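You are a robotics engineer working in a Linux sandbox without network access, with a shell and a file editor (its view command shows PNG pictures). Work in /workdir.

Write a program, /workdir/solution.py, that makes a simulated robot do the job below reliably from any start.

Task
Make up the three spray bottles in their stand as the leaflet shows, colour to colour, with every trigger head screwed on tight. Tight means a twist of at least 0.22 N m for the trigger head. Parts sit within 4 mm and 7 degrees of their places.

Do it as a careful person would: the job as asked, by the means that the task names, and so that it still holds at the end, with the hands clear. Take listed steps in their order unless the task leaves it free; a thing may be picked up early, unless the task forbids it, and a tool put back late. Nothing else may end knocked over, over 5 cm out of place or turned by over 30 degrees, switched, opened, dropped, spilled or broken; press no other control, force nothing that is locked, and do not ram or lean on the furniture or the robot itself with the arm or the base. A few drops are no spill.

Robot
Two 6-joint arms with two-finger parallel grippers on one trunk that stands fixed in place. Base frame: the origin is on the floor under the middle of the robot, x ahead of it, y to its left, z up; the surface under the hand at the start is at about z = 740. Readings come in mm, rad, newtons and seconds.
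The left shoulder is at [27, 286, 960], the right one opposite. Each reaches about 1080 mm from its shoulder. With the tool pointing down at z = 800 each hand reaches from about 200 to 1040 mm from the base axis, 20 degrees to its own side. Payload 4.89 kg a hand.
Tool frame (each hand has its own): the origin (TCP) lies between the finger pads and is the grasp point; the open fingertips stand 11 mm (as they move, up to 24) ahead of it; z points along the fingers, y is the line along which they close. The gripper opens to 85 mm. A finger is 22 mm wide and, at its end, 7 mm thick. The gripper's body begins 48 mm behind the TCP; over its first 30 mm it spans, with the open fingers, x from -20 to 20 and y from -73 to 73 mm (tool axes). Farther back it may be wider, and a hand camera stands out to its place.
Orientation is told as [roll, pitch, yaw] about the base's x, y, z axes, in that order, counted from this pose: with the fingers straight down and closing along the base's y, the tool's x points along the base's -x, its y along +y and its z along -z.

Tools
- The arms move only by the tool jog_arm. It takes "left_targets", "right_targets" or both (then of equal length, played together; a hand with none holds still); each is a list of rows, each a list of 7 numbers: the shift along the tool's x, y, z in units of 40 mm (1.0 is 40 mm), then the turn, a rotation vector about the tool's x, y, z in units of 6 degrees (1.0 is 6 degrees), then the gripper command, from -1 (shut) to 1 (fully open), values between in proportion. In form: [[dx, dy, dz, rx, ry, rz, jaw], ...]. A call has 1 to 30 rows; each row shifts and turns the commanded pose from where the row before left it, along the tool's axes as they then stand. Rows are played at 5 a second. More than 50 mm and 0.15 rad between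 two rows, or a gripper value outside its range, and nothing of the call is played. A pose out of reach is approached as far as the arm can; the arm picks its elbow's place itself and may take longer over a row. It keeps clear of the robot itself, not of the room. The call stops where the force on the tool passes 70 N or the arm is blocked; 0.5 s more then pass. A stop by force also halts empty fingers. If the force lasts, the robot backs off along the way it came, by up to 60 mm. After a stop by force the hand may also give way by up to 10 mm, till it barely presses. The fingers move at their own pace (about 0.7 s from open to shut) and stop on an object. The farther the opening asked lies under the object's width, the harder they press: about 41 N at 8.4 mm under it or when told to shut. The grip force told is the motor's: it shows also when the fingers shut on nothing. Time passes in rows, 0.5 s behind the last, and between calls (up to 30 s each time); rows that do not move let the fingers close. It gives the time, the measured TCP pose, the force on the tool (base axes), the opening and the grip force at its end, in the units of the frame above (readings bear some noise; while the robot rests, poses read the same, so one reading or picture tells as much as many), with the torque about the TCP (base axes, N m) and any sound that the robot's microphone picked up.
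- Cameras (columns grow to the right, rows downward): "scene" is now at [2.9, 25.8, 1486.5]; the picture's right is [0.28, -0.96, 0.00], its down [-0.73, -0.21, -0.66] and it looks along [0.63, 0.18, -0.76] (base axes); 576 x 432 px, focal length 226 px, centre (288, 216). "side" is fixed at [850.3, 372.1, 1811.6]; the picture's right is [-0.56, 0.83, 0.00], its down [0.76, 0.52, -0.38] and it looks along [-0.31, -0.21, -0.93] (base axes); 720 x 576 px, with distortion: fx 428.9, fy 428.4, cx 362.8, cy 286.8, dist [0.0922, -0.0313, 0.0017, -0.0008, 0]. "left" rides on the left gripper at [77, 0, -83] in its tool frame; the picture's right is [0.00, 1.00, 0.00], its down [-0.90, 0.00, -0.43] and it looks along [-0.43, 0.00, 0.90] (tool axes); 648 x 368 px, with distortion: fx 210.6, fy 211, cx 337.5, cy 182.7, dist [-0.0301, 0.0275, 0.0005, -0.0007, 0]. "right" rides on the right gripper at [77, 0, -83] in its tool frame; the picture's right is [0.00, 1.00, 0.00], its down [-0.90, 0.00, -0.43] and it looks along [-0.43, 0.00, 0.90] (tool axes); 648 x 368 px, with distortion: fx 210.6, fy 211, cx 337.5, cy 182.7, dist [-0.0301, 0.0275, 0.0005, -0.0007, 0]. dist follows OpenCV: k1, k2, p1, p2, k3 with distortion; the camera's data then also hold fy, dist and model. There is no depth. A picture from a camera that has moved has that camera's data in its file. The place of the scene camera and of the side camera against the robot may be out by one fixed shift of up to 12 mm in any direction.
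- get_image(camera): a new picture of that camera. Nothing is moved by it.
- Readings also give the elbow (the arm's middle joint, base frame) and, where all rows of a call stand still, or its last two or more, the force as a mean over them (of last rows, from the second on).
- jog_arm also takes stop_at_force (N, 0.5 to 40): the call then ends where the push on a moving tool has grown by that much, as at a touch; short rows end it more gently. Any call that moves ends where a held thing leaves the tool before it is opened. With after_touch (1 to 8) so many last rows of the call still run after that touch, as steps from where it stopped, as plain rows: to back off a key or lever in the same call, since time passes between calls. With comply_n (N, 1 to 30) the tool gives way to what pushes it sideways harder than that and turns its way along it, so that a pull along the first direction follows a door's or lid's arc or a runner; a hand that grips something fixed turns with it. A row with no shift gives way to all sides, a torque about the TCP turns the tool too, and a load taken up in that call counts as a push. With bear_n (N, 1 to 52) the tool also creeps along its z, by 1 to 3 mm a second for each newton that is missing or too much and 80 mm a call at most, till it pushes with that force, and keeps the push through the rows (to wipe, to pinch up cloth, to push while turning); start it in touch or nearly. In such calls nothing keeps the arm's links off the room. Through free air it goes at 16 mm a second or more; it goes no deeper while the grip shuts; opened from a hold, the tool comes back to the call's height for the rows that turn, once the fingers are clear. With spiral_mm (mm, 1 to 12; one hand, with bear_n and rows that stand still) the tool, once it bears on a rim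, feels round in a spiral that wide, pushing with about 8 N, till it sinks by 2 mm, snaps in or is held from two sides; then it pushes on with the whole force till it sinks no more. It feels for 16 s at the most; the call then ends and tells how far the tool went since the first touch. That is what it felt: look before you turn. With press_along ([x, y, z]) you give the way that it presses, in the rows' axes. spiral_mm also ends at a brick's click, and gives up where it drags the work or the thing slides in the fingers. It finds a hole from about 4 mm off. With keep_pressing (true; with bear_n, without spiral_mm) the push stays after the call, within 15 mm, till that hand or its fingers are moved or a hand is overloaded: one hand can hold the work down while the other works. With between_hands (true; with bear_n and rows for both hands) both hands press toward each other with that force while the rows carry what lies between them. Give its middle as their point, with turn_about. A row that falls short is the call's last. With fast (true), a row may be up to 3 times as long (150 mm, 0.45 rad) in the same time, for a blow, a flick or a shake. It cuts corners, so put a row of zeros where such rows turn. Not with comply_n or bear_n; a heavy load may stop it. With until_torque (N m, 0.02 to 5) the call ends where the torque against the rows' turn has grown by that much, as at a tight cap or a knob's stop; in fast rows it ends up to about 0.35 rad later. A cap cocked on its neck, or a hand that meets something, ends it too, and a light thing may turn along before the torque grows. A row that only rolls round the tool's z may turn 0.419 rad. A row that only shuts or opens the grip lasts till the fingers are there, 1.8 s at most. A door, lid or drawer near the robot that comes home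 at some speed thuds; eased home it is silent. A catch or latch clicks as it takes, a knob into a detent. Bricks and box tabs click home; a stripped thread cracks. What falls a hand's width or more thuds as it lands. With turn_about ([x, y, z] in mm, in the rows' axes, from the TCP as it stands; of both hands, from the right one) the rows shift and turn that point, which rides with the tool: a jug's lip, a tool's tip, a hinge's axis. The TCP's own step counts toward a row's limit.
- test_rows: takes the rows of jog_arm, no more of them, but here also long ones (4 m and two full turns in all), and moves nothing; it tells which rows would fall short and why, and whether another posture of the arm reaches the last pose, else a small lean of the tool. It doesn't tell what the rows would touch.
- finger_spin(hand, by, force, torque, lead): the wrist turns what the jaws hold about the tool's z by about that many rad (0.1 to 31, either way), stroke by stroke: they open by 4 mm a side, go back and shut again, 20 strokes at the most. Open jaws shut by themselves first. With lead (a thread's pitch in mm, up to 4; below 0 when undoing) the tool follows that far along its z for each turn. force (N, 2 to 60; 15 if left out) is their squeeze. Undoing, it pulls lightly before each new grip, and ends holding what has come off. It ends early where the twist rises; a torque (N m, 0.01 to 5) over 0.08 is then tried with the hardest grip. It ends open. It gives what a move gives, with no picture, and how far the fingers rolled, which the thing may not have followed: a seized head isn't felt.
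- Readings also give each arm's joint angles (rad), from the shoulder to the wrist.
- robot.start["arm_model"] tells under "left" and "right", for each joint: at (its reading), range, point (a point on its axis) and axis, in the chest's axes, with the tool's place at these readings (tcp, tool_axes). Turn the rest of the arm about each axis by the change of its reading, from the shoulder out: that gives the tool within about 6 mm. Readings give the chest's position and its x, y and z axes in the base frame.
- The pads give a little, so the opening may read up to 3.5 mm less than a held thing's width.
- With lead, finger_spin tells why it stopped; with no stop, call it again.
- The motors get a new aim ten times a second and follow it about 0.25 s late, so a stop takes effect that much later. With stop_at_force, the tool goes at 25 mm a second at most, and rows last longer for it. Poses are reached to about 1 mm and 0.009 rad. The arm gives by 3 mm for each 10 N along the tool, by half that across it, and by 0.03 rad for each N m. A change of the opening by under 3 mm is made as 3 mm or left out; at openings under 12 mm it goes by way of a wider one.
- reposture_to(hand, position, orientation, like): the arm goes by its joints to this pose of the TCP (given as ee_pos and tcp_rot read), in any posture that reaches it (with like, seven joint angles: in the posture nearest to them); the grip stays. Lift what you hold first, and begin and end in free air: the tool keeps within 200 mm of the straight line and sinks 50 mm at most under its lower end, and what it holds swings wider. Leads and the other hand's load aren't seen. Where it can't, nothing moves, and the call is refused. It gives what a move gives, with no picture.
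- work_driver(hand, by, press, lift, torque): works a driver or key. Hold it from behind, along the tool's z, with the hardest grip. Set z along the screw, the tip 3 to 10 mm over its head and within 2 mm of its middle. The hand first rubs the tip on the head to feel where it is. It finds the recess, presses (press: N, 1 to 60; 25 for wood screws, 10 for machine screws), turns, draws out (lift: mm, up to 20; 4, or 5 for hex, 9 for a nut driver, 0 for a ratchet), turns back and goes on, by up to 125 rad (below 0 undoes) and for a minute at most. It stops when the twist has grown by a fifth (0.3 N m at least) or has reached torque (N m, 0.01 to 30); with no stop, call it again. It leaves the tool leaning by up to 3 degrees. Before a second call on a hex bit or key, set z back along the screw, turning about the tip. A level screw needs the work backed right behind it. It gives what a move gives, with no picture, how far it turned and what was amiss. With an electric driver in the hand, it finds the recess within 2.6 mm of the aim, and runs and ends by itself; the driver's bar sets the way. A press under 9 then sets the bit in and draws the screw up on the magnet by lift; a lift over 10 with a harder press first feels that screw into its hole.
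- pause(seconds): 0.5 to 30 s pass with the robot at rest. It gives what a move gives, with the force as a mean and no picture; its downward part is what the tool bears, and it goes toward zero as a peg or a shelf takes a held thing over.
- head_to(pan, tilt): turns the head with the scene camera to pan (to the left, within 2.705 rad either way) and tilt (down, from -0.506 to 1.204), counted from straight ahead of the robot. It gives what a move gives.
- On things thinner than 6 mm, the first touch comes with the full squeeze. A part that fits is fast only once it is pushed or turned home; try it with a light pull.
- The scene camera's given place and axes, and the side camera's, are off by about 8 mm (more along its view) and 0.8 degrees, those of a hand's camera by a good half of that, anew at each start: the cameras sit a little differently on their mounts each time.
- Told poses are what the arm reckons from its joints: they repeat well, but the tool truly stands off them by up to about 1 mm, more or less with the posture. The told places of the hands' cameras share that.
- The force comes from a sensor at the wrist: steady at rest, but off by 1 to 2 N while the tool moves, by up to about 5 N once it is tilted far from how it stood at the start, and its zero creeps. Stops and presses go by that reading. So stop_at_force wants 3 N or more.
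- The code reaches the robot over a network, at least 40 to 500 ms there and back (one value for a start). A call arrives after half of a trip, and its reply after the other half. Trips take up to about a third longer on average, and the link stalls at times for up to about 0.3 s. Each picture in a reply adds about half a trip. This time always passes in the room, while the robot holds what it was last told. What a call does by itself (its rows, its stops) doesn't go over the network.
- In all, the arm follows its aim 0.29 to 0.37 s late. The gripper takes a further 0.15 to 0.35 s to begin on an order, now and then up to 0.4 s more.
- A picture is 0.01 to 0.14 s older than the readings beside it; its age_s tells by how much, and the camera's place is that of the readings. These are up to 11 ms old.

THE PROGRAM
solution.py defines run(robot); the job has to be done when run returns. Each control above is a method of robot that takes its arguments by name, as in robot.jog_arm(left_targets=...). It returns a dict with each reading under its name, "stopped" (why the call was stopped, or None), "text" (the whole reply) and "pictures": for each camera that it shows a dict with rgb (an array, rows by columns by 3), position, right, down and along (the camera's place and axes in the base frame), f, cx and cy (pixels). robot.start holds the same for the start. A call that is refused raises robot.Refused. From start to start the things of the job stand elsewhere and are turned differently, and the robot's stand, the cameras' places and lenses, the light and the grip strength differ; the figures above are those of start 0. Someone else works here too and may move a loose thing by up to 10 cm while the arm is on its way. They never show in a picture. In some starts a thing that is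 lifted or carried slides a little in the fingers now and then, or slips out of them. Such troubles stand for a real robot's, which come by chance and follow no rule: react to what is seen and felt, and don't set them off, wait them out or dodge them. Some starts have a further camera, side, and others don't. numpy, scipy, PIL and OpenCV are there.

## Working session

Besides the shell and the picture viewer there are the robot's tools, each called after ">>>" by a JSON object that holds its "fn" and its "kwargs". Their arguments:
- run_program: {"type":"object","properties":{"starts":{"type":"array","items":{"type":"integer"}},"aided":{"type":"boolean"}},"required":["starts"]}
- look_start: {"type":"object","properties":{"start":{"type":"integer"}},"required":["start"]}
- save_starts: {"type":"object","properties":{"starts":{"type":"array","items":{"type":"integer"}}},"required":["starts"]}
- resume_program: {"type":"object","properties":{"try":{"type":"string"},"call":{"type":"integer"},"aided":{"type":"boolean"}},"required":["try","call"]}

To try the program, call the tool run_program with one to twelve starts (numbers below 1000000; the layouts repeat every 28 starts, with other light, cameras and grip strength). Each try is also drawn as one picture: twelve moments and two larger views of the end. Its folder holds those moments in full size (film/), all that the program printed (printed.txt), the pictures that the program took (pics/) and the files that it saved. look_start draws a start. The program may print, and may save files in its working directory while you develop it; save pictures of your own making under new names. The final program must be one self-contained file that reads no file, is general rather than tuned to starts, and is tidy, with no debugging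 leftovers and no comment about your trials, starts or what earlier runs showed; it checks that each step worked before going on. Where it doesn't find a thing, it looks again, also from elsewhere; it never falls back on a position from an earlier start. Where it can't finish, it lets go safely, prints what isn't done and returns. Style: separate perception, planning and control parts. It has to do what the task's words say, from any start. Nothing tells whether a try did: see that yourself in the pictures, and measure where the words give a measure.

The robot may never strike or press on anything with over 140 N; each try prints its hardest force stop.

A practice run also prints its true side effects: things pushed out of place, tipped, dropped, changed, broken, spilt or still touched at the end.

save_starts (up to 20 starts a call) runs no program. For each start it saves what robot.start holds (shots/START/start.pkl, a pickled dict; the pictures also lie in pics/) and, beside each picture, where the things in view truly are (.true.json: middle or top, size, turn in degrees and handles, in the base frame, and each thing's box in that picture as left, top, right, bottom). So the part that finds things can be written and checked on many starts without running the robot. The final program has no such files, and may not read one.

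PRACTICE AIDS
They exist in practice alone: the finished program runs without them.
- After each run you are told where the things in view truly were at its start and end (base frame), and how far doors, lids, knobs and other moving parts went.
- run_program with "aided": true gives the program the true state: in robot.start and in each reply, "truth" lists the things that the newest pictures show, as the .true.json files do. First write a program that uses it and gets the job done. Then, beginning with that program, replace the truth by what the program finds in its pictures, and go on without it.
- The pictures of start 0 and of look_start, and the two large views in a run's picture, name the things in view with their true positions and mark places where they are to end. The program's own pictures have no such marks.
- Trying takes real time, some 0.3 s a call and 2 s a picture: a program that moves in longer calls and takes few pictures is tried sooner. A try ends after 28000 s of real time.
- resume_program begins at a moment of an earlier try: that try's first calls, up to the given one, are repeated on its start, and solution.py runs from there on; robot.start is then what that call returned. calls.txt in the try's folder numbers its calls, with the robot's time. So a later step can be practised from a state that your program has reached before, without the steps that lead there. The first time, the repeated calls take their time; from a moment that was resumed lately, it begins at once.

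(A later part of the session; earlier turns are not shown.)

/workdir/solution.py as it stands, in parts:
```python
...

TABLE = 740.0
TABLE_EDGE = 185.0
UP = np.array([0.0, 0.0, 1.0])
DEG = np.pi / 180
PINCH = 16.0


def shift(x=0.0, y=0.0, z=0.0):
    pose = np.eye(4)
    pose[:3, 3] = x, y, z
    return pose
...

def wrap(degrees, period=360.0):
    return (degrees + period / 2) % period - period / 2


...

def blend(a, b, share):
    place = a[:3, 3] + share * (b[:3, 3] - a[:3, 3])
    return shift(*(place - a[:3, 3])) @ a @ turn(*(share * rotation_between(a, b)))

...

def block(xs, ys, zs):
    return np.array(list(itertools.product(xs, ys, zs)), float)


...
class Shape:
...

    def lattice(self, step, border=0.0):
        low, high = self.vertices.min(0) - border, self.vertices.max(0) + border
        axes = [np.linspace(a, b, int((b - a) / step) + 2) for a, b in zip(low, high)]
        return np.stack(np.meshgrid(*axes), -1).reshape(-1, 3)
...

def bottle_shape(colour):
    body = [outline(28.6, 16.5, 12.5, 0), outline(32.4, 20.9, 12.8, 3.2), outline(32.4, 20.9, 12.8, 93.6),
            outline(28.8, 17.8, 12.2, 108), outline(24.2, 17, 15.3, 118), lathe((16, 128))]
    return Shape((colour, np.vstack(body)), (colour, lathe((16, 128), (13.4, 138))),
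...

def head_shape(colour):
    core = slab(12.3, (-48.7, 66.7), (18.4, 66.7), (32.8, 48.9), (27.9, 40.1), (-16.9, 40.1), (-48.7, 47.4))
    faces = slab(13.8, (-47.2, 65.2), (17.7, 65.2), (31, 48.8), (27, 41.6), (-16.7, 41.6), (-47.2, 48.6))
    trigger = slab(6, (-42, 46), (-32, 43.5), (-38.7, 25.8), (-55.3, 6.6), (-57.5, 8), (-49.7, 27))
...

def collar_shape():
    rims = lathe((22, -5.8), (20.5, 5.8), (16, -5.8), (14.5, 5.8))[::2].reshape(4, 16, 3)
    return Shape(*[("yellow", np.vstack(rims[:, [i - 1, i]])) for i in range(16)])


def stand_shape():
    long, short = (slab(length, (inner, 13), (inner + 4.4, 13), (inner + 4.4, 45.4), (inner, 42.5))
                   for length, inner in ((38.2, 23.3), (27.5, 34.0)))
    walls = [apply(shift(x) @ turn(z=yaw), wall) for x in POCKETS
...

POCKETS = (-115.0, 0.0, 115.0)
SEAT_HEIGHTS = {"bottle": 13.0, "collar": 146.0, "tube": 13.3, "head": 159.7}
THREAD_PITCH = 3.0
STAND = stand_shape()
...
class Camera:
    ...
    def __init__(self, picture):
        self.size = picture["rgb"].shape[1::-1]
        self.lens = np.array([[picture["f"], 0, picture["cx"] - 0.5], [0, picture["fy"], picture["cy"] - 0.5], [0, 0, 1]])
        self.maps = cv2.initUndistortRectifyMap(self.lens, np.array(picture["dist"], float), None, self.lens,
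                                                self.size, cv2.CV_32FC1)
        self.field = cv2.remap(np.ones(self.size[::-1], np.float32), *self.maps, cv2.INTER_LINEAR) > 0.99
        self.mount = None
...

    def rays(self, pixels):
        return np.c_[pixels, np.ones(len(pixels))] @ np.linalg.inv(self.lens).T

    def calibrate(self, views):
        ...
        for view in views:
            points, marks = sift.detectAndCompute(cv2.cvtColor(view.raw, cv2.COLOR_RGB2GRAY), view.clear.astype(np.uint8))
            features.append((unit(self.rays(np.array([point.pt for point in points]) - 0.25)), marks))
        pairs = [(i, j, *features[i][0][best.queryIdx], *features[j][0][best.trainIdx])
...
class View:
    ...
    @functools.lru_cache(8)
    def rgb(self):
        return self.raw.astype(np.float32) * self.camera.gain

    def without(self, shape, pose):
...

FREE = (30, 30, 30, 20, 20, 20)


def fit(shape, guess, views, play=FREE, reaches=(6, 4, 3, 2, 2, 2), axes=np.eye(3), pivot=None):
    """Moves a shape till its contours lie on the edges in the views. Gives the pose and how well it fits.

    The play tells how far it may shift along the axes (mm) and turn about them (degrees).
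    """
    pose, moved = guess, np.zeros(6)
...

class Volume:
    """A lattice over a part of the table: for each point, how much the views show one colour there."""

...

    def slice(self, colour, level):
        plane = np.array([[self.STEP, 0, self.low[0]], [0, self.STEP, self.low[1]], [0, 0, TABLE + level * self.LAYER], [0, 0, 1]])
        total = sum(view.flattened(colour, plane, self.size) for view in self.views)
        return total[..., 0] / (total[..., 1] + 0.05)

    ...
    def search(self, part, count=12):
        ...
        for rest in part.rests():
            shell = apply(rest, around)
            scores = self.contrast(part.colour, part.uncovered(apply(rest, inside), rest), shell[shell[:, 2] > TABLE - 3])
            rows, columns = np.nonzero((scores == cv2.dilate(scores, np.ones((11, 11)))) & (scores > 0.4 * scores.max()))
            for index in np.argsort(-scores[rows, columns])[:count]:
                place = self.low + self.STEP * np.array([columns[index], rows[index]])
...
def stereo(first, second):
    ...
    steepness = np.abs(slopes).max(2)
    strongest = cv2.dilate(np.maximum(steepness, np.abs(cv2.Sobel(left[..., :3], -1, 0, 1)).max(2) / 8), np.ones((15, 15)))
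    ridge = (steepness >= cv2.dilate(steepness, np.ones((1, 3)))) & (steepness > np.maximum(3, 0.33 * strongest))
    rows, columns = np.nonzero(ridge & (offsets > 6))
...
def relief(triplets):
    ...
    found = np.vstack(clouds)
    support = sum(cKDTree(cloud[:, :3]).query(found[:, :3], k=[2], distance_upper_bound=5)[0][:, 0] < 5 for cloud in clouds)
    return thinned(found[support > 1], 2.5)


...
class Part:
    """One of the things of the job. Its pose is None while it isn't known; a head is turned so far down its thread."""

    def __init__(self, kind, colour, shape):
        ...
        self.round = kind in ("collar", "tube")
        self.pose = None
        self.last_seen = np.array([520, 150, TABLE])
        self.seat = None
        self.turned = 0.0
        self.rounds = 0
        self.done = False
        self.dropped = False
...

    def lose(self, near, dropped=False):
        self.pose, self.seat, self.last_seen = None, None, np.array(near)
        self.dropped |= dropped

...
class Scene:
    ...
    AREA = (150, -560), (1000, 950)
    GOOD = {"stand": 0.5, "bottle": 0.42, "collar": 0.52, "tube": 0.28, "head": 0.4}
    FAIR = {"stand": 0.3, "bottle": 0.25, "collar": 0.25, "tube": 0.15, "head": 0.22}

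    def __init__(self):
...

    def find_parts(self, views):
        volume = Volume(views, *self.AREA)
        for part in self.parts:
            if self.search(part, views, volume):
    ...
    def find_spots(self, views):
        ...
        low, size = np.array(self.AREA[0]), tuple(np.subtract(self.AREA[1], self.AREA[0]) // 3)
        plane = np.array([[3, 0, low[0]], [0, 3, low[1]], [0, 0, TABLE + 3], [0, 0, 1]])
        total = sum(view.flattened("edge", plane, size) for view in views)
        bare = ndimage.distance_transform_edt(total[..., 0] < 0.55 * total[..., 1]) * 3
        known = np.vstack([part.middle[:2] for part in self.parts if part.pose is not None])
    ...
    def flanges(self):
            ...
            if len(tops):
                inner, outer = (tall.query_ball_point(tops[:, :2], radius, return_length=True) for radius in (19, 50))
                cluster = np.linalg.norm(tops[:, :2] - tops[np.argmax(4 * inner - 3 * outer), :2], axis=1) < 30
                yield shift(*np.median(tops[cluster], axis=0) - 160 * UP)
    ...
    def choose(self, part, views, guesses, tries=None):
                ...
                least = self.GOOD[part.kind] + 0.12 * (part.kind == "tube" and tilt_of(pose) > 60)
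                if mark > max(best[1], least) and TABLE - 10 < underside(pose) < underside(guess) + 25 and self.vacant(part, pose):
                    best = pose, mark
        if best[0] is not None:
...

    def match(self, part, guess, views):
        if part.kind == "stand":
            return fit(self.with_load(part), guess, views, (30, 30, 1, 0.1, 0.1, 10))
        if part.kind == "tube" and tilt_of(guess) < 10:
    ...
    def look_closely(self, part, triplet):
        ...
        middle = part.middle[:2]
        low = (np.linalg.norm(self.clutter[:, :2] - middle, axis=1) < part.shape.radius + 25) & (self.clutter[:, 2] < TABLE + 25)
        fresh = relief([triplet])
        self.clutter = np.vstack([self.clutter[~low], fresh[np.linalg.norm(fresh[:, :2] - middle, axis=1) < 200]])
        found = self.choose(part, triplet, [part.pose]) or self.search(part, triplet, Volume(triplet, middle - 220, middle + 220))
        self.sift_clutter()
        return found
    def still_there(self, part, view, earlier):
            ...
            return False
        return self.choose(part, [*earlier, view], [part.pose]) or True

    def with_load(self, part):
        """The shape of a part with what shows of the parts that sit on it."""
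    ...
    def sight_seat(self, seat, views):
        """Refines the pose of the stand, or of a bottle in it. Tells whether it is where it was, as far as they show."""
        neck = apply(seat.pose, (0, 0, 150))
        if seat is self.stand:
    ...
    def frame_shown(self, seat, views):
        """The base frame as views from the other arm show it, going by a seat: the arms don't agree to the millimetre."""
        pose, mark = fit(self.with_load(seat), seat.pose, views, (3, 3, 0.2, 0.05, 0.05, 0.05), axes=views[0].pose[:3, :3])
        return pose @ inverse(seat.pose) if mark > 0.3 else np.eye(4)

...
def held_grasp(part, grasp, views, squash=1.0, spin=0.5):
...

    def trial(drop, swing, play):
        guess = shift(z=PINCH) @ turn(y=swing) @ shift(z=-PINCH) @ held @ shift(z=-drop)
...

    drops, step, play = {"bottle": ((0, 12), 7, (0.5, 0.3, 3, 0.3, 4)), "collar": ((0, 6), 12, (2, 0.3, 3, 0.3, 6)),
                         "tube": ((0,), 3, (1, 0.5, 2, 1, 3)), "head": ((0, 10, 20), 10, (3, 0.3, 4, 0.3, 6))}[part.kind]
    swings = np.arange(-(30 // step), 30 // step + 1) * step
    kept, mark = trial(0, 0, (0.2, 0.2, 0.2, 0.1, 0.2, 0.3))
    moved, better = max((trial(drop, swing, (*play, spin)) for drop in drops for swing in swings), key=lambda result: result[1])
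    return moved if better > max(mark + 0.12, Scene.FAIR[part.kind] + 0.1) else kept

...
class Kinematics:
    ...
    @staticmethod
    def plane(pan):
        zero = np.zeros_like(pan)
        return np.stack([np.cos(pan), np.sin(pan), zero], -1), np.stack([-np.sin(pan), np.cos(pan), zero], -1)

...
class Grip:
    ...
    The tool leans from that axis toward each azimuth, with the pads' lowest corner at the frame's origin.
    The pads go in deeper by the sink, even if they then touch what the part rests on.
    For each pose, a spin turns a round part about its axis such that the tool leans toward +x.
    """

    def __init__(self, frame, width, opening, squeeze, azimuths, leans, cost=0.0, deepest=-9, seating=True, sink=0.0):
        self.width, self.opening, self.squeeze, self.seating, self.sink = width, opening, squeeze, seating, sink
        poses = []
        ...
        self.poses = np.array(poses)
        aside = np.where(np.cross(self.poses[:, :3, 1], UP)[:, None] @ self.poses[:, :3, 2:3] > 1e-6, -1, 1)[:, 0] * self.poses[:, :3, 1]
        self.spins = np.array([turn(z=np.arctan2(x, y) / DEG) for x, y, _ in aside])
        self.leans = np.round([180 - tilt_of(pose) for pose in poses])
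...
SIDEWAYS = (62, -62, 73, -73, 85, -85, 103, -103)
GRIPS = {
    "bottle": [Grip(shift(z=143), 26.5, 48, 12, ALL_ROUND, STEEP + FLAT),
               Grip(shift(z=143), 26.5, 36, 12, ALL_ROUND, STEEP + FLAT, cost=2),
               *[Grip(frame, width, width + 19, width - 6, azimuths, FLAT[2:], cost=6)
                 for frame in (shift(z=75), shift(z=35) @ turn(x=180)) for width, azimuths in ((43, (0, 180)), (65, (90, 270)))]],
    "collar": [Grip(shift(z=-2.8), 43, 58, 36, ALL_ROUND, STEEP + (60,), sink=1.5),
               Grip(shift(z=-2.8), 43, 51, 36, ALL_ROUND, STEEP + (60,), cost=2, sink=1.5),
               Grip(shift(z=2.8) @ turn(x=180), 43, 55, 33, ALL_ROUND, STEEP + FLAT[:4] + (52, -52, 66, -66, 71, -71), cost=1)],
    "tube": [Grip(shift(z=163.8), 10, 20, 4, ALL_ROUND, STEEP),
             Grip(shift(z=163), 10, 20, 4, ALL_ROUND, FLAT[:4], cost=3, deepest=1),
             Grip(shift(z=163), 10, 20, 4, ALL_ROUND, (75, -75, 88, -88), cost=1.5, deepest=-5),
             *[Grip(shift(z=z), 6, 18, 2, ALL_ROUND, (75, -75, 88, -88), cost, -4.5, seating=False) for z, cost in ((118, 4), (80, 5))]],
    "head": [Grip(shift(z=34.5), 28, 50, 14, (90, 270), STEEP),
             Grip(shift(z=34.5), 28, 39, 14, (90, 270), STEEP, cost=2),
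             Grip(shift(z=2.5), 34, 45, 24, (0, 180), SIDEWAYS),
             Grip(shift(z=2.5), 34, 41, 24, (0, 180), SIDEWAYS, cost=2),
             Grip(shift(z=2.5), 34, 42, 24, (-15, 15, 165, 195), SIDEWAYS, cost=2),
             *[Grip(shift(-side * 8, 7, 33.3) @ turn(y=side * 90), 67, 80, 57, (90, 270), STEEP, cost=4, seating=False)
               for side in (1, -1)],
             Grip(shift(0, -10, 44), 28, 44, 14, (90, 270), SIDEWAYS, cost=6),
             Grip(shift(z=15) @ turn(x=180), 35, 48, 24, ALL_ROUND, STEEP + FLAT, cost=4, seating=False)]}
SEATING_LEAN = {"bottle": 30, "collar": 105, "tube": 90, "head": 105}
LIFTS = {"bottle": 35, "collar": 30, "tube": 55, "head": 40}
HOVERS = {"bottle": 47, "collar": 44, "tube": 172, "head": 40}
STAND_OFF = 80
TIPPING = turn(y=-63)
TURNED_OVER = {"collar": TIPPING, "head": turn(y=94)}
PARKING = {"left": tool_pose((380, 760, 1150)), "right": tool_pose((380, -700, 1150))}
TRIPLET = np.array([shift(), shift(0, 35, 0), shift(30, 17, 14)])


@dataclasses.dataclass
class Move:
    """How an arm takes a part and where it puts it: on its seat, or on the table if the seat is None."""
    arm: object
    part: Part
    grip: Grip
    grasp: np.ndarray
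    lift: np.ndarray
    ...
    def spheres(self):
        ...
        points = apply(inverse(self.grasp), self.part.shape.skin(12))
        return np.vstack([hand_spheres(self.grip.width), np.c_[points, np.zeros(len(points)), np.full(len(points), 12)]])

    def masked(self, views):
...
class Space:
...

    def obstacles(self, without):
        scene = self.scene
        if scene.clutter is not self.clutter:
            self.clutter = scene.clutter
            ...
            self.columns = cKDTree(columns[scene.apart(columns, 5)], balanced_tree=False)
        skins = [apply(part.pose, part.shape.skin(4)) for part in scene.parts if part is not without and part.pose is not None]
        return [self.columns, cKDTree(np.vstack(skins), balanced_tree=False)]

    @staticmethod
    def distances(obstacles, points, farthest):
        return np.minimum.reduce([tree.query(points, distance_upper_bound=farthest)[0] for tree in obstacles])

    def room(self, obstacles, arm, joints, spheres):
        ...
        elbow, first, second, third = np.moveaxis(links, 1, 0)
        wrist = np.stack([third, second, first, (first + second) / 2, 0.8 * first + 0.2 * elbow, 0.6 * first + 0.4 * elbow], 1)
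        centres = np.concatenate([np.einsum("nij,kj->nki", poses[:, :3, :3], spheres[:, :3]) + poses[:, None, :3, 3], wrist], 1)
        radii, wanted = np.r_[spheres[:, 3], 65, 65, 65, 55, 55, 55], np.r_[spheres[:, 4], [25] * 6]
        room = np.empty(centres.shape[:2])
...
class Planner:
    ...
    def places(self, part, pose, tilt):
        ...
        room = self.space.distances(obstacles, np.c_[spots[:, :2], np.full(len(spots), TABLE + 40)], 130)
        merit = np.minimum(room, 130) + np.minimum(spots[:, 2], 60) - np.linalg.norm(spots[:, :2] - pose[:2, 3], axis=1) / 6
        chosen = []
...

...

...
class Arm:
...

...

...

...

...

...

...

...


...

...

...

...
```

```bash
cd /workdir/dev; cat > edit6.py <<'E'
from ed import *
# ---------------- p1
sub(P1, '''TABLE = 740.0
TABLE_EDGE = 185.0
UP = np.array([0.0, 0.0, 1.0])
DEG = np.pi / 180
PINCH = 16.0
''', '''TABLE = 740.0  # height of the table's top
TABLE_EDGE = 185.0  # x of its near edge
TABLE_MIDDLE = np.array([520.0, 150.0, TABLE])
PINCH = 16.0  # how far ahead of the TCP the pads' ends pinch a part
UP = np.array([0.0, 0.0, 1.0])
DEG = np.pi / 180
''')
sub(P1, '''def shift(x=0.0, y=0.0, z=0.0):
''', '''def shift(x=0.0, y=0.0, z=0.0):
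    """The pose that shifts by this vector."""
''')
sub(P1, '''def wrap(degrees, period=360.0):
''', '''def wrap(degrees, period=360.0):
    """The same angle, within half a period of zero."""
''')
sub(P1, '''def blend(a, b, share):
''', '''def blend(a, b, share):
    """The pose at this share of the straight way from a to b."""
''')
s = open(P1).read().rstrip('\n') + '\n'; open(P1, 'w').write(s)
# ---------------- p2
sub(P2, '''def block(xs, ys, zs):
''', '''def block(xs, ys, zs):
    """All points with these coordinates; with two of each, the corners of a box."""
''')
sub(P2, '''    def lattice(self, step, border=0.0):
''', '''    def lattice(self, step, border=0.0):
        """Evenly spaced points in the box round it."""
''')
sub(P2, '''def bottle_shape(colour):
''', '''def bottle_shape(colour):
    """Body, shoulder, ring and neck; the origin is under the middle of its base."""
''')
sub(P2, '''def head_shape(colour):
''', '''def head_shape(colour):
    """Body, cap, stem, nozzle and trigger; the origin is under the middle of its cap."""
''')
sub(P2, '''def collar_shape():
''', '''def collar_shape():
    """A slightly conical ring, wide end down; the origin is in its middle."""
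''')
sub(P2, '''def stand_shape():
''', '''def stand_shape():
    """A plate with the walls of three pockets; the origin is under the middle of the plate."""
''')
sub(P2, '''POCKETS = (-115.0, 0.0, 115.0)
SEAT_HEIGHTS = {"bottle": 13.0, "collar": 146.0, "tube": 13.3, "head": 159.7}
''', '''POCKETS = (-115.0, 0.0, 115.0)  # along the stand's x
SEAT_HEIGHTS = {"bottle": 13.0, "collar": 146.0, "tube": 13.3, "head": 159.7}  # over the origin of what it sits on
''')
# ---------------- p3
sub(P3, '''        self.lens = np.array([[picture["f"], 0, picture["cx"] - 0.5], [0, picture["fy"], picture["cy"] - 0.5], [0, 0, 1]])
''', '''        self.lens = np.array([[picture["f"], 0, picture["cx"] - 0.5],
                              [0, picture["fy"], picture["cy"] - 0.5],
                              [0, 0, 1]])
''')
sub(P3, '''    def rays(self, pixels):
''', '''    def rays(self, pixels):
        """The lines of sight through these pixels, in the camera's frame."""
''')
sub(P3, '''            points, marks = sift.detectAndCompute(cv2.cvtColor(view.raw, cv2.COLOR_RGB2GRAY), view.clear.astype(np.uint8))
''', '''            grey = cv2.cvtColor(view.raw, cv2.COLOR_RGB2GRAY)
            points, marks = sift.detectAndCompute(grey, view.clear.astype(np.uint8))
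''')
sub(P3, '''    def rgb(self):
''', '''    def rgb(self):
        """The picture with balanced colours; white is about 1."""
''')
sub(P3, '''FREE = (30, 30, 30, 20, 20, 20)


def fit(shape, guess, views, play=FREE, reaches=(6, 4, 3, 2, 2, 2), axes=np.eye(3), pivot=None):
    """Moves a shape till its contours lie on the edges in the views. Gives the pose and how well it fits.

    The play tells how far it may shift along the axes (mm) and turn about them (degrees).
''', '''def fit(shape, guess, views, play=(30, 30, 30, 20, 20, 20), reaches=(6, 4, 3, 2, 2, 2), axes=np.eye(3), pivot=None):
    """Moves a shape till its contours lie on the edges in the views. Gives the pose, and a mark from 0 to 1.

    The play tells how far it may shift along the axes (mm) and turn about them (degrees).
    The reaches tell for each step how many pixels away from a contour its edge is looked for.
''')
sub(P3, '''    def slice(self, colour, level):
        plane = np.array([[self.STEP, 0, self.low[0]], [0, self.STEP, self.low[1]], [0, 0, TABLE + level * self.LAYER], [0, 0, 1]])
''', '''    def slice(self, colour, level):
        """The mean likeness to a colour in one level layer."""
        plane = level_plane(self.low, self.STEP, TABLE + level * self.LAYER)
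''')
sub(P3, '''class Volume:
''', '''def level_plane(low, step, height):
    """The matrix from the cells of a level grid to space."""
    return np.array([[step, 0, low[0]], [0, step, low[1]], [0, 0, height], [0, 0, 1]])


class Volume:
''')
sub(P3, '''        plane = np.array([[3, 0, low[0]], [0, 3, low[1]], [0, 0, TABLE + 3], [0, 0, 1]])
        total = sum(view.flattened("edge", plane, size) for view in views)
''', '''        total = sum(view.flattened("edge", level_plane(low, 3, TABLE + 3), size) for view in views)
''')
sub(P3, '''            shell = apply(rest, around)
            scores = self.contrast(part.colour, part.uncovered(apply(rest, inside), rest), shell[shell[:, 2] > TABLE - 3])
            rows, columns = np.nonzero((scores == cv2.dilate(scores, np.ones((11, 11)))) & (scores > 0.4 * scores.max()))
''', '''            core, shell = part.uncovered(apply(rest, inside), rest), apply(rest, around)
            scores = self.contrast(part.colour, core, shell[shell[:, 2] > TABLE - 3])
            peaks = scores == cv2.dilate(scores, np.ones((11, 11)))
            rows, columns = np.nonzero(peaks & (scores > 0.4 * scores.max()))
''')
sub(P3, '''    strongest = cv2.dilate(np.maximum(steepness, np.abs(cv2.Sobel(left[..., :3], -1, 0, 1)).max(2) / 8), np.ones((15, 15)))
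''', '''    crosswise = np.abs(cv2.Sobel(left[..., :3], -1, 0, 1)).max(2) / 8
    strongest = cv2.dilate(np.maximum(steepness, crosswise), np.ones((15, 15)))
''')
sub(P3, '''    support = sum(cKDTree(cloud[:, :3]).query(found[:, :3], k=[2], distance_upper_bound=5)[0][:, 0] < 5 for cloud in clouds)
''', '''    support = sum(cKDTree(cloud[:, :3]).query(found[:, :3], k=[2], distance_upper_bound=5)[0][:, 0] < 5
                  for cloud in clouds)
''')
sub(P3, '''    """One of the things of the job. Its pose is None while it isn't known; a head is turned so far down its thread."""
''', '''    """One of the things of the job, and how far the work on it has come."""
''')
sub(P3, '''        self.pose = None
        self.last_seen = np.array([520, 150, TABLE])
        self.seat = None
        self.turned = 0.0
        self.rounds = 0
''', '''        self.pose = None  # while it isn't known
        self.last_seen = TABLE_MIDDLE  # where a search for it begins
        self.seat = None  # the part that it sits on
        self.turned = 0.0  # degrees down its thread
        self.rounds = 0  # how often it has been screwed on
''')
sub(P3, '''    def lose(self, near, dropped=False):
''', '''    def lose(self, near, dropped=False):
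        """Notes that it has to be looked for, near this place."""
''')
sub(P3, '''    GOOD = {"stand": 0.5, "bottle": 0.42, "collar": 0.52, "tube": 0.28, "head": 0.4}
    FAIR = {"stand": 0.3, "bottle": 0.25, "collar": 0.25, "tube": 0.15, "head": 0.22}
''', '''    GOOD = {"stand": 0.5, "bottle": 0.42, "collar": 0.52, "tube": 0.28, "head": 0.4}  # the mark that finds a part
    FAIR = {"stand": 0.3, "bottle": 0.25, "collar": 0.25, "tube": 0.15, "head": 0.22}  # the mark that confirms it
''')
sub(P3, '''    def find_parts(self, views):
''', '''    def find_parts(self, views):
        """Looks for every part all over the table."""
''')
sub(P3, '''                inner, outer = (tall.query_ball_point(tops[:, :2], radius, return_length=True) for radius in (19, 50))
''', '''                inner, outer = (tall.query_ball_point(tops[:, :2], radius, return_length=True) for radius in (19, 50))
''')
sub(P3, '''                if mark > max(best[1], least) and TABLE - 10 < underside(pose) < underside(guess) + 25 and self.vacant(part, pose):
''', '''                grounded = TABLE - 10 < underside(pose) < underside(guess) + 25
                if mark > max(best[1], least) and grounded and self.vacant(part, pose):
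''')
sub(P3, '''    def match(self, part, guess, views):
''', '''    def match(self, part, guess, views):
        """Fits a part from a guess; one that is nearly level is taken to be level, unless that fits much worse."""
''')
sub(P3, '''        low = (np.linalg.norm(self.clutter[:, :2] - middle, axis=1) < part.shape.radius + 25) & (self.clutter[:, 2] < TABLE + 25)
        fresh = relief([triplet])
        self.clutter = np.vstack([self.clutter[~low], fresh[np.linalg.norm(fresh[:, :2] - middle, axis=1) < 200]])
        found = self.choose(part, triplet, [part.pose]) or self.search(part, triplet, Volume(triplet, middle - 220, middle + 220))
''', '''        near = np.linalg.norm(self.clutter[:, :2] - middle, axis=1) < part.shape.radius + 25
        kept, fresh = self.clutter[~(near & (self.clutter[:, 2] < TABLE + 25))], relief([triplet])
        self.clutter = np.vstack([kept, fresh[np.linalg.norm(fresh[:, :2] - middle, axis=1) < 200]])
        found = (self.choose(part, triplet, [part.pose])
                 or self.search(part, triplet, Volume(triplet, middle - 220, middle + 220)))
''')
sub(P3, '''        return self.choose(part, [*earlier, view], [part.pose]) or True
''', '''        self.choose(part, [*earlier, view], [part.pose])
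        return True
''')
sub(P3, '''        """Refines the pose of the stand, or of a bottle in it. Tells whether it is where it was, as far as they show."""
''', '''        """Refines the pose of the stand, or of a bottle in it. Tells whether it is where it was, as far as seen."""
''')
sub(P3, '''        """The base frame as views from the other arm show it, going by a seat: the arms don't agree to the millimetre."""
        pose, mark = fit(self.with_load(seat), seat.pose, views, (3, 3, 0.2, 0.05, 0.05, 0.05), axes=views[0].pose[:3, :3])
''', '''        """The base frame as the other arm's views show it, going by a seat: the arms' readings differ a little."""
        play = 3, 3, 0.2, 0.05, 0.05, 0.05
        pose, mark = fit(self.with_load(seat), seat.pose, views, play, axes=views[0].pose[:3, :3])
''')
between(P3, '''    drops, step, play = {"bottle": ((0, 12), 7''', '''    swings = ''', '''    drops, step, play = {"bottle": ((0, 12), 7, (0.5, 0.3, 3, 0.3, 4)),
                         "collar": ((0, 6), 12, (2, 0.3, 3, 0.3, 6)),
                         "tube": ((0,), 3, (1, 0.5, 2, 1, 3)),
                         "head": ((0, 10, 20), 10, (3, 0.3, 4, 0.3, 6))}[part.kind]
''')
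sub(P3, '''    moved, better = max((trial(drop, swing, (*play, spin)) for drop in drops for swing in swings), key=lambda result: result[1])
''', '''    slides = (trial(drop, swing, (*play, spin)) for drop in drops for swing in swings)
    moved, better = max(slides, key=lambda slide: slide[1])
''')
s = open(P3).read().replace('def trial(drop', 'def slid(drop').replace('kept, mark = trial(', 'kept, mark = slid(').replace('(trial(drop, swing', '(slid(drop, swing'); open(P3, 'w').write(s)
# ---------------- p4
sub(P4, '''    def plane(pan):
''', '''    def plane(pan):
        """The outward direction and the normal of the plane in which the arm bends."""
''')
sub(P4, '''        aside = np.where(np.cross(self.poses[:, :3, 1], UP)[:, None] @ self.poses[:, :3, 2:3] > 1e-6, -1, 1)[:, 0] * self.poses[:, :3, 1]
''', '''        across, along = self.poses[:, :3, 1], self.poses[:, :3, 2]
        aside = np.where((np.cross(across, UP) * along).sum(1, keepdims=True) > 1e-6, -across, across)
''')
sub(P4, '''    The pads go in deeper by the sink, even if they then touch what the part rests on.
''', '''    The jaws come with the opening, are shut to the squeeze, and then read the part's width.
    The pads go in deeper by the sink, even if they then touch what the part rests on.
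''')
sub(P4, '''    def __init__(self, frame, width, opening, squeeze, azimuths, leans, cost=0.0, deepest=-9, seating=True, sink=0.0):
''', '''    def __init__(self, frame, width, opening, squeeze, azimuths, leans, cost=0.0, deepest=-9, seating=True, sink=0.0):
''')
between(P4, 'GRIPS = {', '@dataclasses.dataclass', '''GRIPS = {
    "bottle": [  # by the neck, or by the body
        Grip(shift(z=143), 26.5, 48, 12, ALL_ROUND, STEEP + FLAT),
        Grip(shift(z=143), 26.5, 36, 12, ALL_ROUND, STEEP + FLAT, cost=2),
        *[Grip(frame, width, width + 19, width - 6, azimuths, FLAT[2:], cost=6)
          for frame in (shift(z=75), shift(z=35) @ turn(x=180))
          for width, azimuths in ((43, (0, 180)), (65, (90, 270)))]],
    "collar": [  # from its narrow end, or from its wide one
        Grip(shift(z=-2.8), 43, 58, 36, ALL_ROUND, STEEP + (60,), sink=1.5),
        Grip(shift(z=-2.8), 43, 51, 36, ALL_ROUND, STEEP + (60,), cost=2, sink=1.5),
        Grip(shift(z=2.8) @ turn(x=180), 43, 55, 33, ALL_ROUND, STEEP + FLAT[:4] + (52, -52, 66, -66, 71, -71), 1)],
    "tube": [  # by the nub on its top, or by the rod; its thin flange must not be squeezed
        Grip(shift(z=163.8), 10, 20, 4, ALL_ROUND, STEEP),
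        Grip(shift(z=163), 10, 20, 4, ALL_ROUND, FLAT[:4], cost=3, deepest=1),
        Grip(shift(z=163), 10, 20, 4, ALL_ROUND, (75, -75, 88, -88), cost=1.5, deepest=-5),
        *[Grip(shift(z=z), 6, 18, 2, ALL_ROUND, (75, -75, 88, -88), cost, deepest=-4.5, seating=False)
          for z, cost in ((118, 4), (80, 5))]],
    "head": [  # by the body from above, by the cap from a side, or in other ways to turn it over
        Grip(shift(z=34.5), 28, 50, 14, (90, 270), STEEP),
        Grip(shift(z=34.5), 28, 39, 14, (90, 270), STEEP, cost=2),
        Grip(shift(z=2.5), 34, 45, 24, (0, 180), SIDEWAYS),
        Grip(shift(z=2.5), 34, 41, 24, (0, 180), SIDEWAYS, cost=2),
        Grip(shift(z=2.5), 34, 42, 24, (-15, 15, 165, 195), SIDEWAYS, cost=2),
        *[Grip(shift(-side * 8, 7, 33.3) @ turn(y=side * 90), 67, 80, 57, (90, 270), STEEP, cost=4, seating=False)
          for side in (1, -1)],
        Grip(shift(0, -10, 44), 28, 44, 14, (90, 270), SIDEWAYS, cost=6),
        Grip(shift(z=15) @ turn(x=180), 35, 48, 24, ALL_ROUND, STEEP + FLAT, cost=4, seating=False)]}
SEATING_LEAN = {"bottle": 30, "collar": 105, "tube": 90, "head": 105}  # the most that the tool leans over a seat
LIFTS = {"bottle": 35, "collar": 30, "tube": 55, "head": 40}  # from where a part is taken
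HOVERS = {"bottle": 47, "collar": 44, "tube": 172, "head": 40}  # over its seat
STAND_OFF = 80  # the length of the hand's straight way to a grasp
TIPPING = turn(y=-63)  # a collar that is let go like this drops the right way up
TURNED_OVER = {"collar": TIPPING, "head": turn(y=94)}
PARKING = {"left": tool_pose((380, 760, 1150)), "right": tool_pose((380, -700, 1150))}
TRIPLET = np.array([shift(), shift(0, 35, 0), shift(30, 17, 14)])  # the tool's places for three stereo pictures


''')
sub(P4, '''        return np.vstack([hand_spheres(self.grip.width), np.c_[points, np.zeros(len(points)), np.full(len(points), 12)]])
''', '''        return np.vstack([hand_spheres(self.grip.width), np.c_[points, np.tile((0, 12), (len(points), 1))]])
''')
sub(P4, '''    def obstacles(self, without):
''', '''    def obstacles(self, without):
        """Search trees of the points on all that stands on the table, but for one part."""
''')
sub(P4, '''        skins = [apply(part.pose, part.shape.skin(4)) for part in scene.parts if part is not without and part.pose is not None]
''', '''        skins = [apply(part.pose, part.shape.skin(4)) for part in scene.parts
                 if part is not without and part.pose is not None]
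''')
sub(P4, '''    def distances(obstacles, points, farthest):
''', '''    def distances(obstacles, points, farthest):
        """How far each point is from the nearest obstacle; infinity beyond the farthest."""
''')
sub(P4, '''        wrist = np.stack([third, second, first, (first + second) / 2, 0.8 * first + 0.2 * elbow, 0.6 * first + 0.4 * elbow], 1)
        centres = np.concatenate([np.einsum("nij,kj->nki", poses[:, :3, :3], spheres[:, :3]) + poses[:, None, :3, 3], wrist], 1)
''', '''        forearm = [0.8 * first + 0.2 * elbow, 0.6 * first + 0.4 * elbow]
        centres = np.einsum("nij,kj->nki", poses[:, :3, :3], spheres[:, :3]) + poses[:, None, :3, 3]
        centres = np.concatenate([centres, np.stack([third, second, first, (first + second) / 2, *forearm], 1)], 1)
''')
sub(P4, '''        merit = np.minimum(room, 130) + np.minimum(spots[:, 2], 60) - np.linalg.norm(spots[:, :2] - pose[:2, 3], axis=1) / 6
''', '''        way = np.linalg.norm(spots[:, :2] - pose[:2, 3], axis=1)
        merit = np.minimum(room, 130) + np.minimum(spots[:, 2], 60) - way / 6
''')
sub(P4, '''        as_it_lies = {"tube": turn(y=-86.4), "collar": turn(y=-tilt_of(pose))}.get(part.kind, shift(*-pose[:3, 3]) @ pose)
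''', '''        round_ones = {"tube": turn(y=-86.4), "collar": turn(y=-tilt_of(pose))}
        as_it_lies = round_ones.get(part.kind, shift(*-pose[:3, 3]) @ pose)
''')
sub(P4, '''        """An arm and three tool poses from which its camera has a free sight of a point, from near one of some directions."""
''', '''        """An arm and three tool poses from which it has a free sight of a point, near one of some directions."""
''')
sub(P4, '''        poses = np.array([shift(z=rise) @ hover @ shift(x, y) for x, y in ((-30, 50), (-30, -50), (0, 40), (0, -40), (0, 0))
                          for rise in (25, 0)])
''', '''        poses = np.array([shift(z=rise) @ hover @ shift(x, y)
                          for x, y in ((-30, 50), (-30, -50), (0, 40), (0, -40), (0, 0)) for rise in (25, 0)])
''')
sub(P4, '''        """Lists of tool poses that lead to a goal: straight there, or along the tool's z at first or at last, or round about."""
''', '''        """Lists of tool poses that lead to a goal: directly, along the tool's z at either end, or round about."""
''')
sub(P4, '''        return poses[np.argsort(300 * poses[:, 2, 2] - np.minimum(poses[:, 2, 3], 1200) - 10 * room[:len(ends)].min(1))[:4]]
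''', '''        costs = 300 * poses[:, 2, 2] - np.minimum(poses[:, 2, 3], 1200) - 10 * room[:len(ends)].min(1)
        return poses[np.argsort(costs)[:4]]
''')
# ---------------- p5
sub(P5, '''    def note(self, reply):
        place, angles, self.opening, self.force, self.torque = (
            np.array(reply[f"{self.side}_{name}"], float) for name in ("ee_pos", "tcp_rot", "opening", "ft_force", "ft_torque"))
''', '''    def note(self, reply):
        """Takes over the readings of a reply."""
        place, angles, self.opening, self.force, self.torque = (
            np.array(reply[f"{self.side}_{name}"], float)
            for name in ("ee_pos", "tcp_rot", "opening", "ft_force", "ft_torque"))
''')
sub(P5, '''    def view(self):
''', '''    def view(self):
        """A new picture from this hand's camera."""
''')
sub(P5, '''        return [[*map(float, np.r_[(inverse(a) @ b)[:3, 3] / 40, rotation_between(a, b) / 6]), min(self.asked / 42.5 - 1, 1.0)]
''', '''        jaw = min(self.asked / 42.5 - 1, 1.0)
        return [[*map(float, np.r_[(inverse(a) @ b)[:3, 3] / 40, rotation_between(a, b) / 6]), jaw]
''')
sub(P5, '''    def jog(self, poses, **options):
''', '''    def jog(self, poses, **options):
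        """Plays the steps from the first of these poses on, in one call."""
''')
sub(P5, '''        try:
            return "fall short" not in self.robot.test_rows(**{f"{self.side}_targets": self.rows([self.pose, *poses])})["text"]
        except self.robot.Refused:
            return True
''', '''        try:
            reply = self.robot.test_rows(**{f"{self.side}_targets": self.rows([self.pose, *poses])})
        except self.robot.Refused:
            return True
        return "fall short" not in reply["text"]
''')
sub(P5, '''        """Whether the robot finds this path in reach and clear of itself."""
''', '''        """Whether the robot has nothing against this path: it is in reach and clear of the robot itself."""
''')
sub(P5, '''    def set_opening(self, width):
''', '''    def set_opening(self, width):
        """Moves the fingers; the force and torque from before count as the idle ones."""
''')
sub(P5, '''    def holds(self, grip):
''', '''    def holds(self, grip):
        """Whether something of this grip's width is between the fingers."""
''')
# ---------------- p6
sub(P6, '''SURVEY = {
''', '''SURVEY = {  # place, yaw, pitch and roll of the tool for the first pictures
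''')
between(P6, 'SIGHTS = ', '\n\nclass Job', '''SIGHTS = np.array([(0, 0, 1), (-1, 1, 2), (-1, -1, 2), (1, 1, 2), (1, -1, 2)])  # directions to look from
DROPS_IN_FROM = {"bottle": 15, "collar": 24, "tube": 10, "head": 7}  # this near to its seat, a part is guided by it
PROBING_STEP = {"bottle": 6, "collar": 4, "tube": 7, "head": 3}  # how far aside it is tried after meeting a rim
SLIDING_ROOM = {"bottle": 20, "collar": 6, "tube": 0, "head": 28}  # room under it, in case it has slid down
THREAD_ANGLE = 740.0  # degrees from the start of the thread till a head is tight
TIGHTENING_TORQUE = 0.36  # N m, safely over the 0.22 that the job asks for
JAMMING_TORQUE = 0.25  # N m, at which a bottle has turned up against its pocket
POCKET_PLAY = 6.0  # degrees by which a bottle can turn in its pocket, either way
''')
sub(P6, '''    def do(self):
''', '''    def do(self):
        """All bottles first, then the collars, the dip tubes and the trigger heads."""
''')
sub(P6, '''        places = sorted(block((330, 560, 790), range(-380, 800, 230), (TABLE,)), key=lambda place: np.linalg.norm(place - near))
''', '''        grid = block((330, 560, 790), range(-380, 800, 230), (TABLE,))
        places = sorted(grid, key=lambda place: np.linalg.norm(place - near))
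''')
sub(P6, '''        for _ in range(6):
            found = self.planner.viewpoint(point, distance, arms, held.spheres if held else hand_spheres(85), subject, toward)
''', '''        spheres = held.spheres if held else hand_spheres(85)
        for _ in range(6):
            found = self.planner.viewpoint(point, distance, arms, spheres, subject, toward)
''')
sub(P6, '''        """The poses in which a part sits on its seat. For a head, the first is the handiest to start its thread from."""
''', '''        """The poses in which a part sits on its seat. A head's thread is best started from the first one."""
''')
sub(P6, '''    def plan(self, part, seat):
''', '''    def plan(self, part, seat):
        """The next move for a part, if there is one; a head that is on its neck is only gripped."""
''')
sub(P6, '''        costs = np.reshape([move.cost + 3 * (move.arm is not self.working) if move else 1e3 for move in moves], (len(parts), -1))
''', '''        costs = np.array([move.cost + 3 * (move.arm is not self.working) if move else 1e3 for move in moves])
        costs = costs.reshape(len(parts), -1)
''')
sub(P6, '''    def lift(self, move):
''', '''    def lift(self, move):
        """Brings the gripped part clear of its place."""
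''')
sub(P6, '''    def check_hold(self):
''', '''    def check_hold(self):
        """Makes sure that the held part is still between the fingers."""
''')
sub(P6, '''        """Screws a head on tight and turns its bottle straight. If the nozzle isn't at the front, it is to be done again."""
''', '''        """Screws a head on tight and turns its bottle straight. It is done if the nozzle is then at the front."""
''')
between(P6, '    def finish(self):', None, '''    def finish(self):
        """Lets go of what is held, takes the hands away and tells what isn't done."""
        for step in self.let_go, self.park:
            try:
                step()
            except Exception as problem:
                print("While clearing up:", problem)
        left = [part.name for part in self.scene.parts[1:] if not part.done]
        print("Not done: " + ", ".join(left) if left else "All three bottles are made up.")

    def park(self):
        self.use(None)


def run(robot):
    """Does the job; whatever stops it, the hands let go and what is left is told."""
    job = Job(robot)
    try:
        job.do()
    except Exception as problem:
        print("Giving up:", problem)
    job.finish()
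''')
E
python edit6.py && ./build.sh && awk 'length>120{print NR": "length": "$0}' ../solution.py; grep -n "FREE" *.py | head
```

```text
2070 ../solution.py
edit6.py:76:sub(P3, '''FREE = (30, 30, 30, 20, 20, 20)
edit6.py:79:def fit(shape, guess, views, play=FREE, reaches=(6, 4, 3, 2, 2, 2), axes=np.eye(3), pivot=None):
shp.py:35:def tune(mk,q,inst,play=FREE,sweeps=(1,1,.5,.5,.3,.3)):
shp.py:46:def find(shape,col,rests,W,c,play=FREE):
```

```bash
cd /workdir/dev; cat > cmp.py <<'E'
import types, glob, numpy as np, sys
def load(files):
    m=types.ModuleType('m'); sys.modules['m']=m; exec(''.join(open(f).read() for f in files), m.__dict__); return m
a=load(sorted(glob.glob('bak/v036/p[1-6]_*.py'))); b=load(sorted(glob.glob('p[1-6]_*.py')))
for k in a.GRIPS:
    for g,h in zip(a.GRIPS[k],b.GRIPS[k]):
        for n,v in vars(g).items(): assert np.allclose(v,vars(h)[n]),(k,n)
print('grips same')
E
python cmp.py; cd ..; grep -h "!!" runs/0[23]*/dbg.txt | sed 's/^[0-9]* [0-9]* !! //; s/red \|blue \|green //' | sort | uniq -c | sort -rn | head -40; grep -l "seat stand False" runs/0[3]*/dbg.txt
```

```text
grips same
     40 All three bottles are made up.
     18 collar: it slipped out of the fingers; trying again
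     13 head: it slipped out of the fingers; trying again
     12 collar: it has been moved; trying again
     10 head: no place to look from; trying again
     10 head: its thread doesn't bite; trying again
     10 collar: the stand can't be made out; trying again
      9 tube: it slipped out of the fingers; trying again
      9 head: the stand can't be made out; trying again
      9 head: no room to take it; trying again
      9 bottle: it slipped out of the fingers; trying again
      8 collar: no room to take it; trying again
      6 tube: no room to take it; trying again
      6 Not done: head
      4 tube: it isn't between the fingers; trying again
      4 t recent call last):
      4 collar: the hand met something; trying again
      4 Not done: head, blue head, green head, collar, tube, tube, tube
      4 Giving up: the heads could not all be fitted
      4 Giving up: the collars could not all be fitted
      3 tube: no way there; trying again
      3 head: it has been moved; trying again
      3 head: it doesn't go in; trying again
      3 Giving up: the head is nowhere to be seen
      2 head: the hand met something; trying again
      2 head: no way there; trying again
      2 head: it doesn't run down its thread; trying again
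      2 collar: the grip failed; trying again
      2 collar: it isn't where it was; trying again
      1 tube: the hand met something; trying again
      1 tube: the grip failed; trying again
      1 tube: it isn't plainly on its seat; trying again
      1 head: it isn't plainly on its seat; trying again
      1 collar: no way there; trying again
      1 collar: it isn't between the fingers; trying again
      1 collar: it doesn't go in; trying again
      1 bottle: no room to take it; trying again
      1 bottle: it isn't where it was; trying again
      1 bottle: it doesn't go in; trying again
      1 SCREWED head turned 749.4 next 749.4 True [430.3 -54.  940. ] y-87 t0 err [ 2.3  1.  -0. ] (y-87 t0) [444.8 -54.  839.2] y93 t0 err [ 0.8 -0.   0.2] (y87 t0)
```

```bash
cd /workdir/dev; cat > inject2.py <<'E'

# ---- dev only: makes the program believe that the stand is elsewhere, as if it had been moved
_lift2 = Job.lift
def _ilift2(s, move):
    _lift2(s, move)
    if not hasattr(_D, 'rng'):
        _D.rng = np.random.default_rng(int(_D.log[0][2]['pictures']['left']['rgb'].sum())); _D.lifts = 0
        _D.when = {int(_D.rng.integers(1, 4)), int(_D.rng.integers(4, 8)), int(_D.rng.integers(8, 13))}
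    if not move.seat: return
    _D.lifts += 1
    if _D.lifts in _D.when:
        sc = s.scene; st = sc.stand; best = None
        free = [apply(p.pose, p.shape.skin(8)) for p in sc.parts[1:] if p.seat is None and p.pose is not None and p is not move.part]
        tree = cKDTree(np.vstack([sc.clutter[:, :3]] + free))
        for _ in range(40):
            a, r = _D.rng.uniform(0, 6.28), _D.rng.uniform(40, 90)
            pose = shift(r * np.cos(a), r * np.sin(a)) @ st.pose @ turn(z=_D.rng.uniform(-10, 10))
            room = np.percentile(tree.query(apply(pose, STAND.skin(10)))[0], 1)
            if best is None or room > best[0]: best = room, pose
        dbg('INJECT stand', (best[1][:3, 3] - st.pose[:3, 3]).round(), '%.0f' % yaw_of(inverse(st.pose) @ best[1]), 'room %.0f' % best[0], move.part.name)
        on = inverse(move.seat.pose) @ move.target; sc.set_pose(st, best[1]); move.target = move.seat.pose @ on
Job.lift = _ilift2
E
cat p[0-9]_*.py wrap.py inject2.py > ../solution.py; python -m py_compile ../solution.py; rm -rf ../__pycache__
```

```text
(no output)
```

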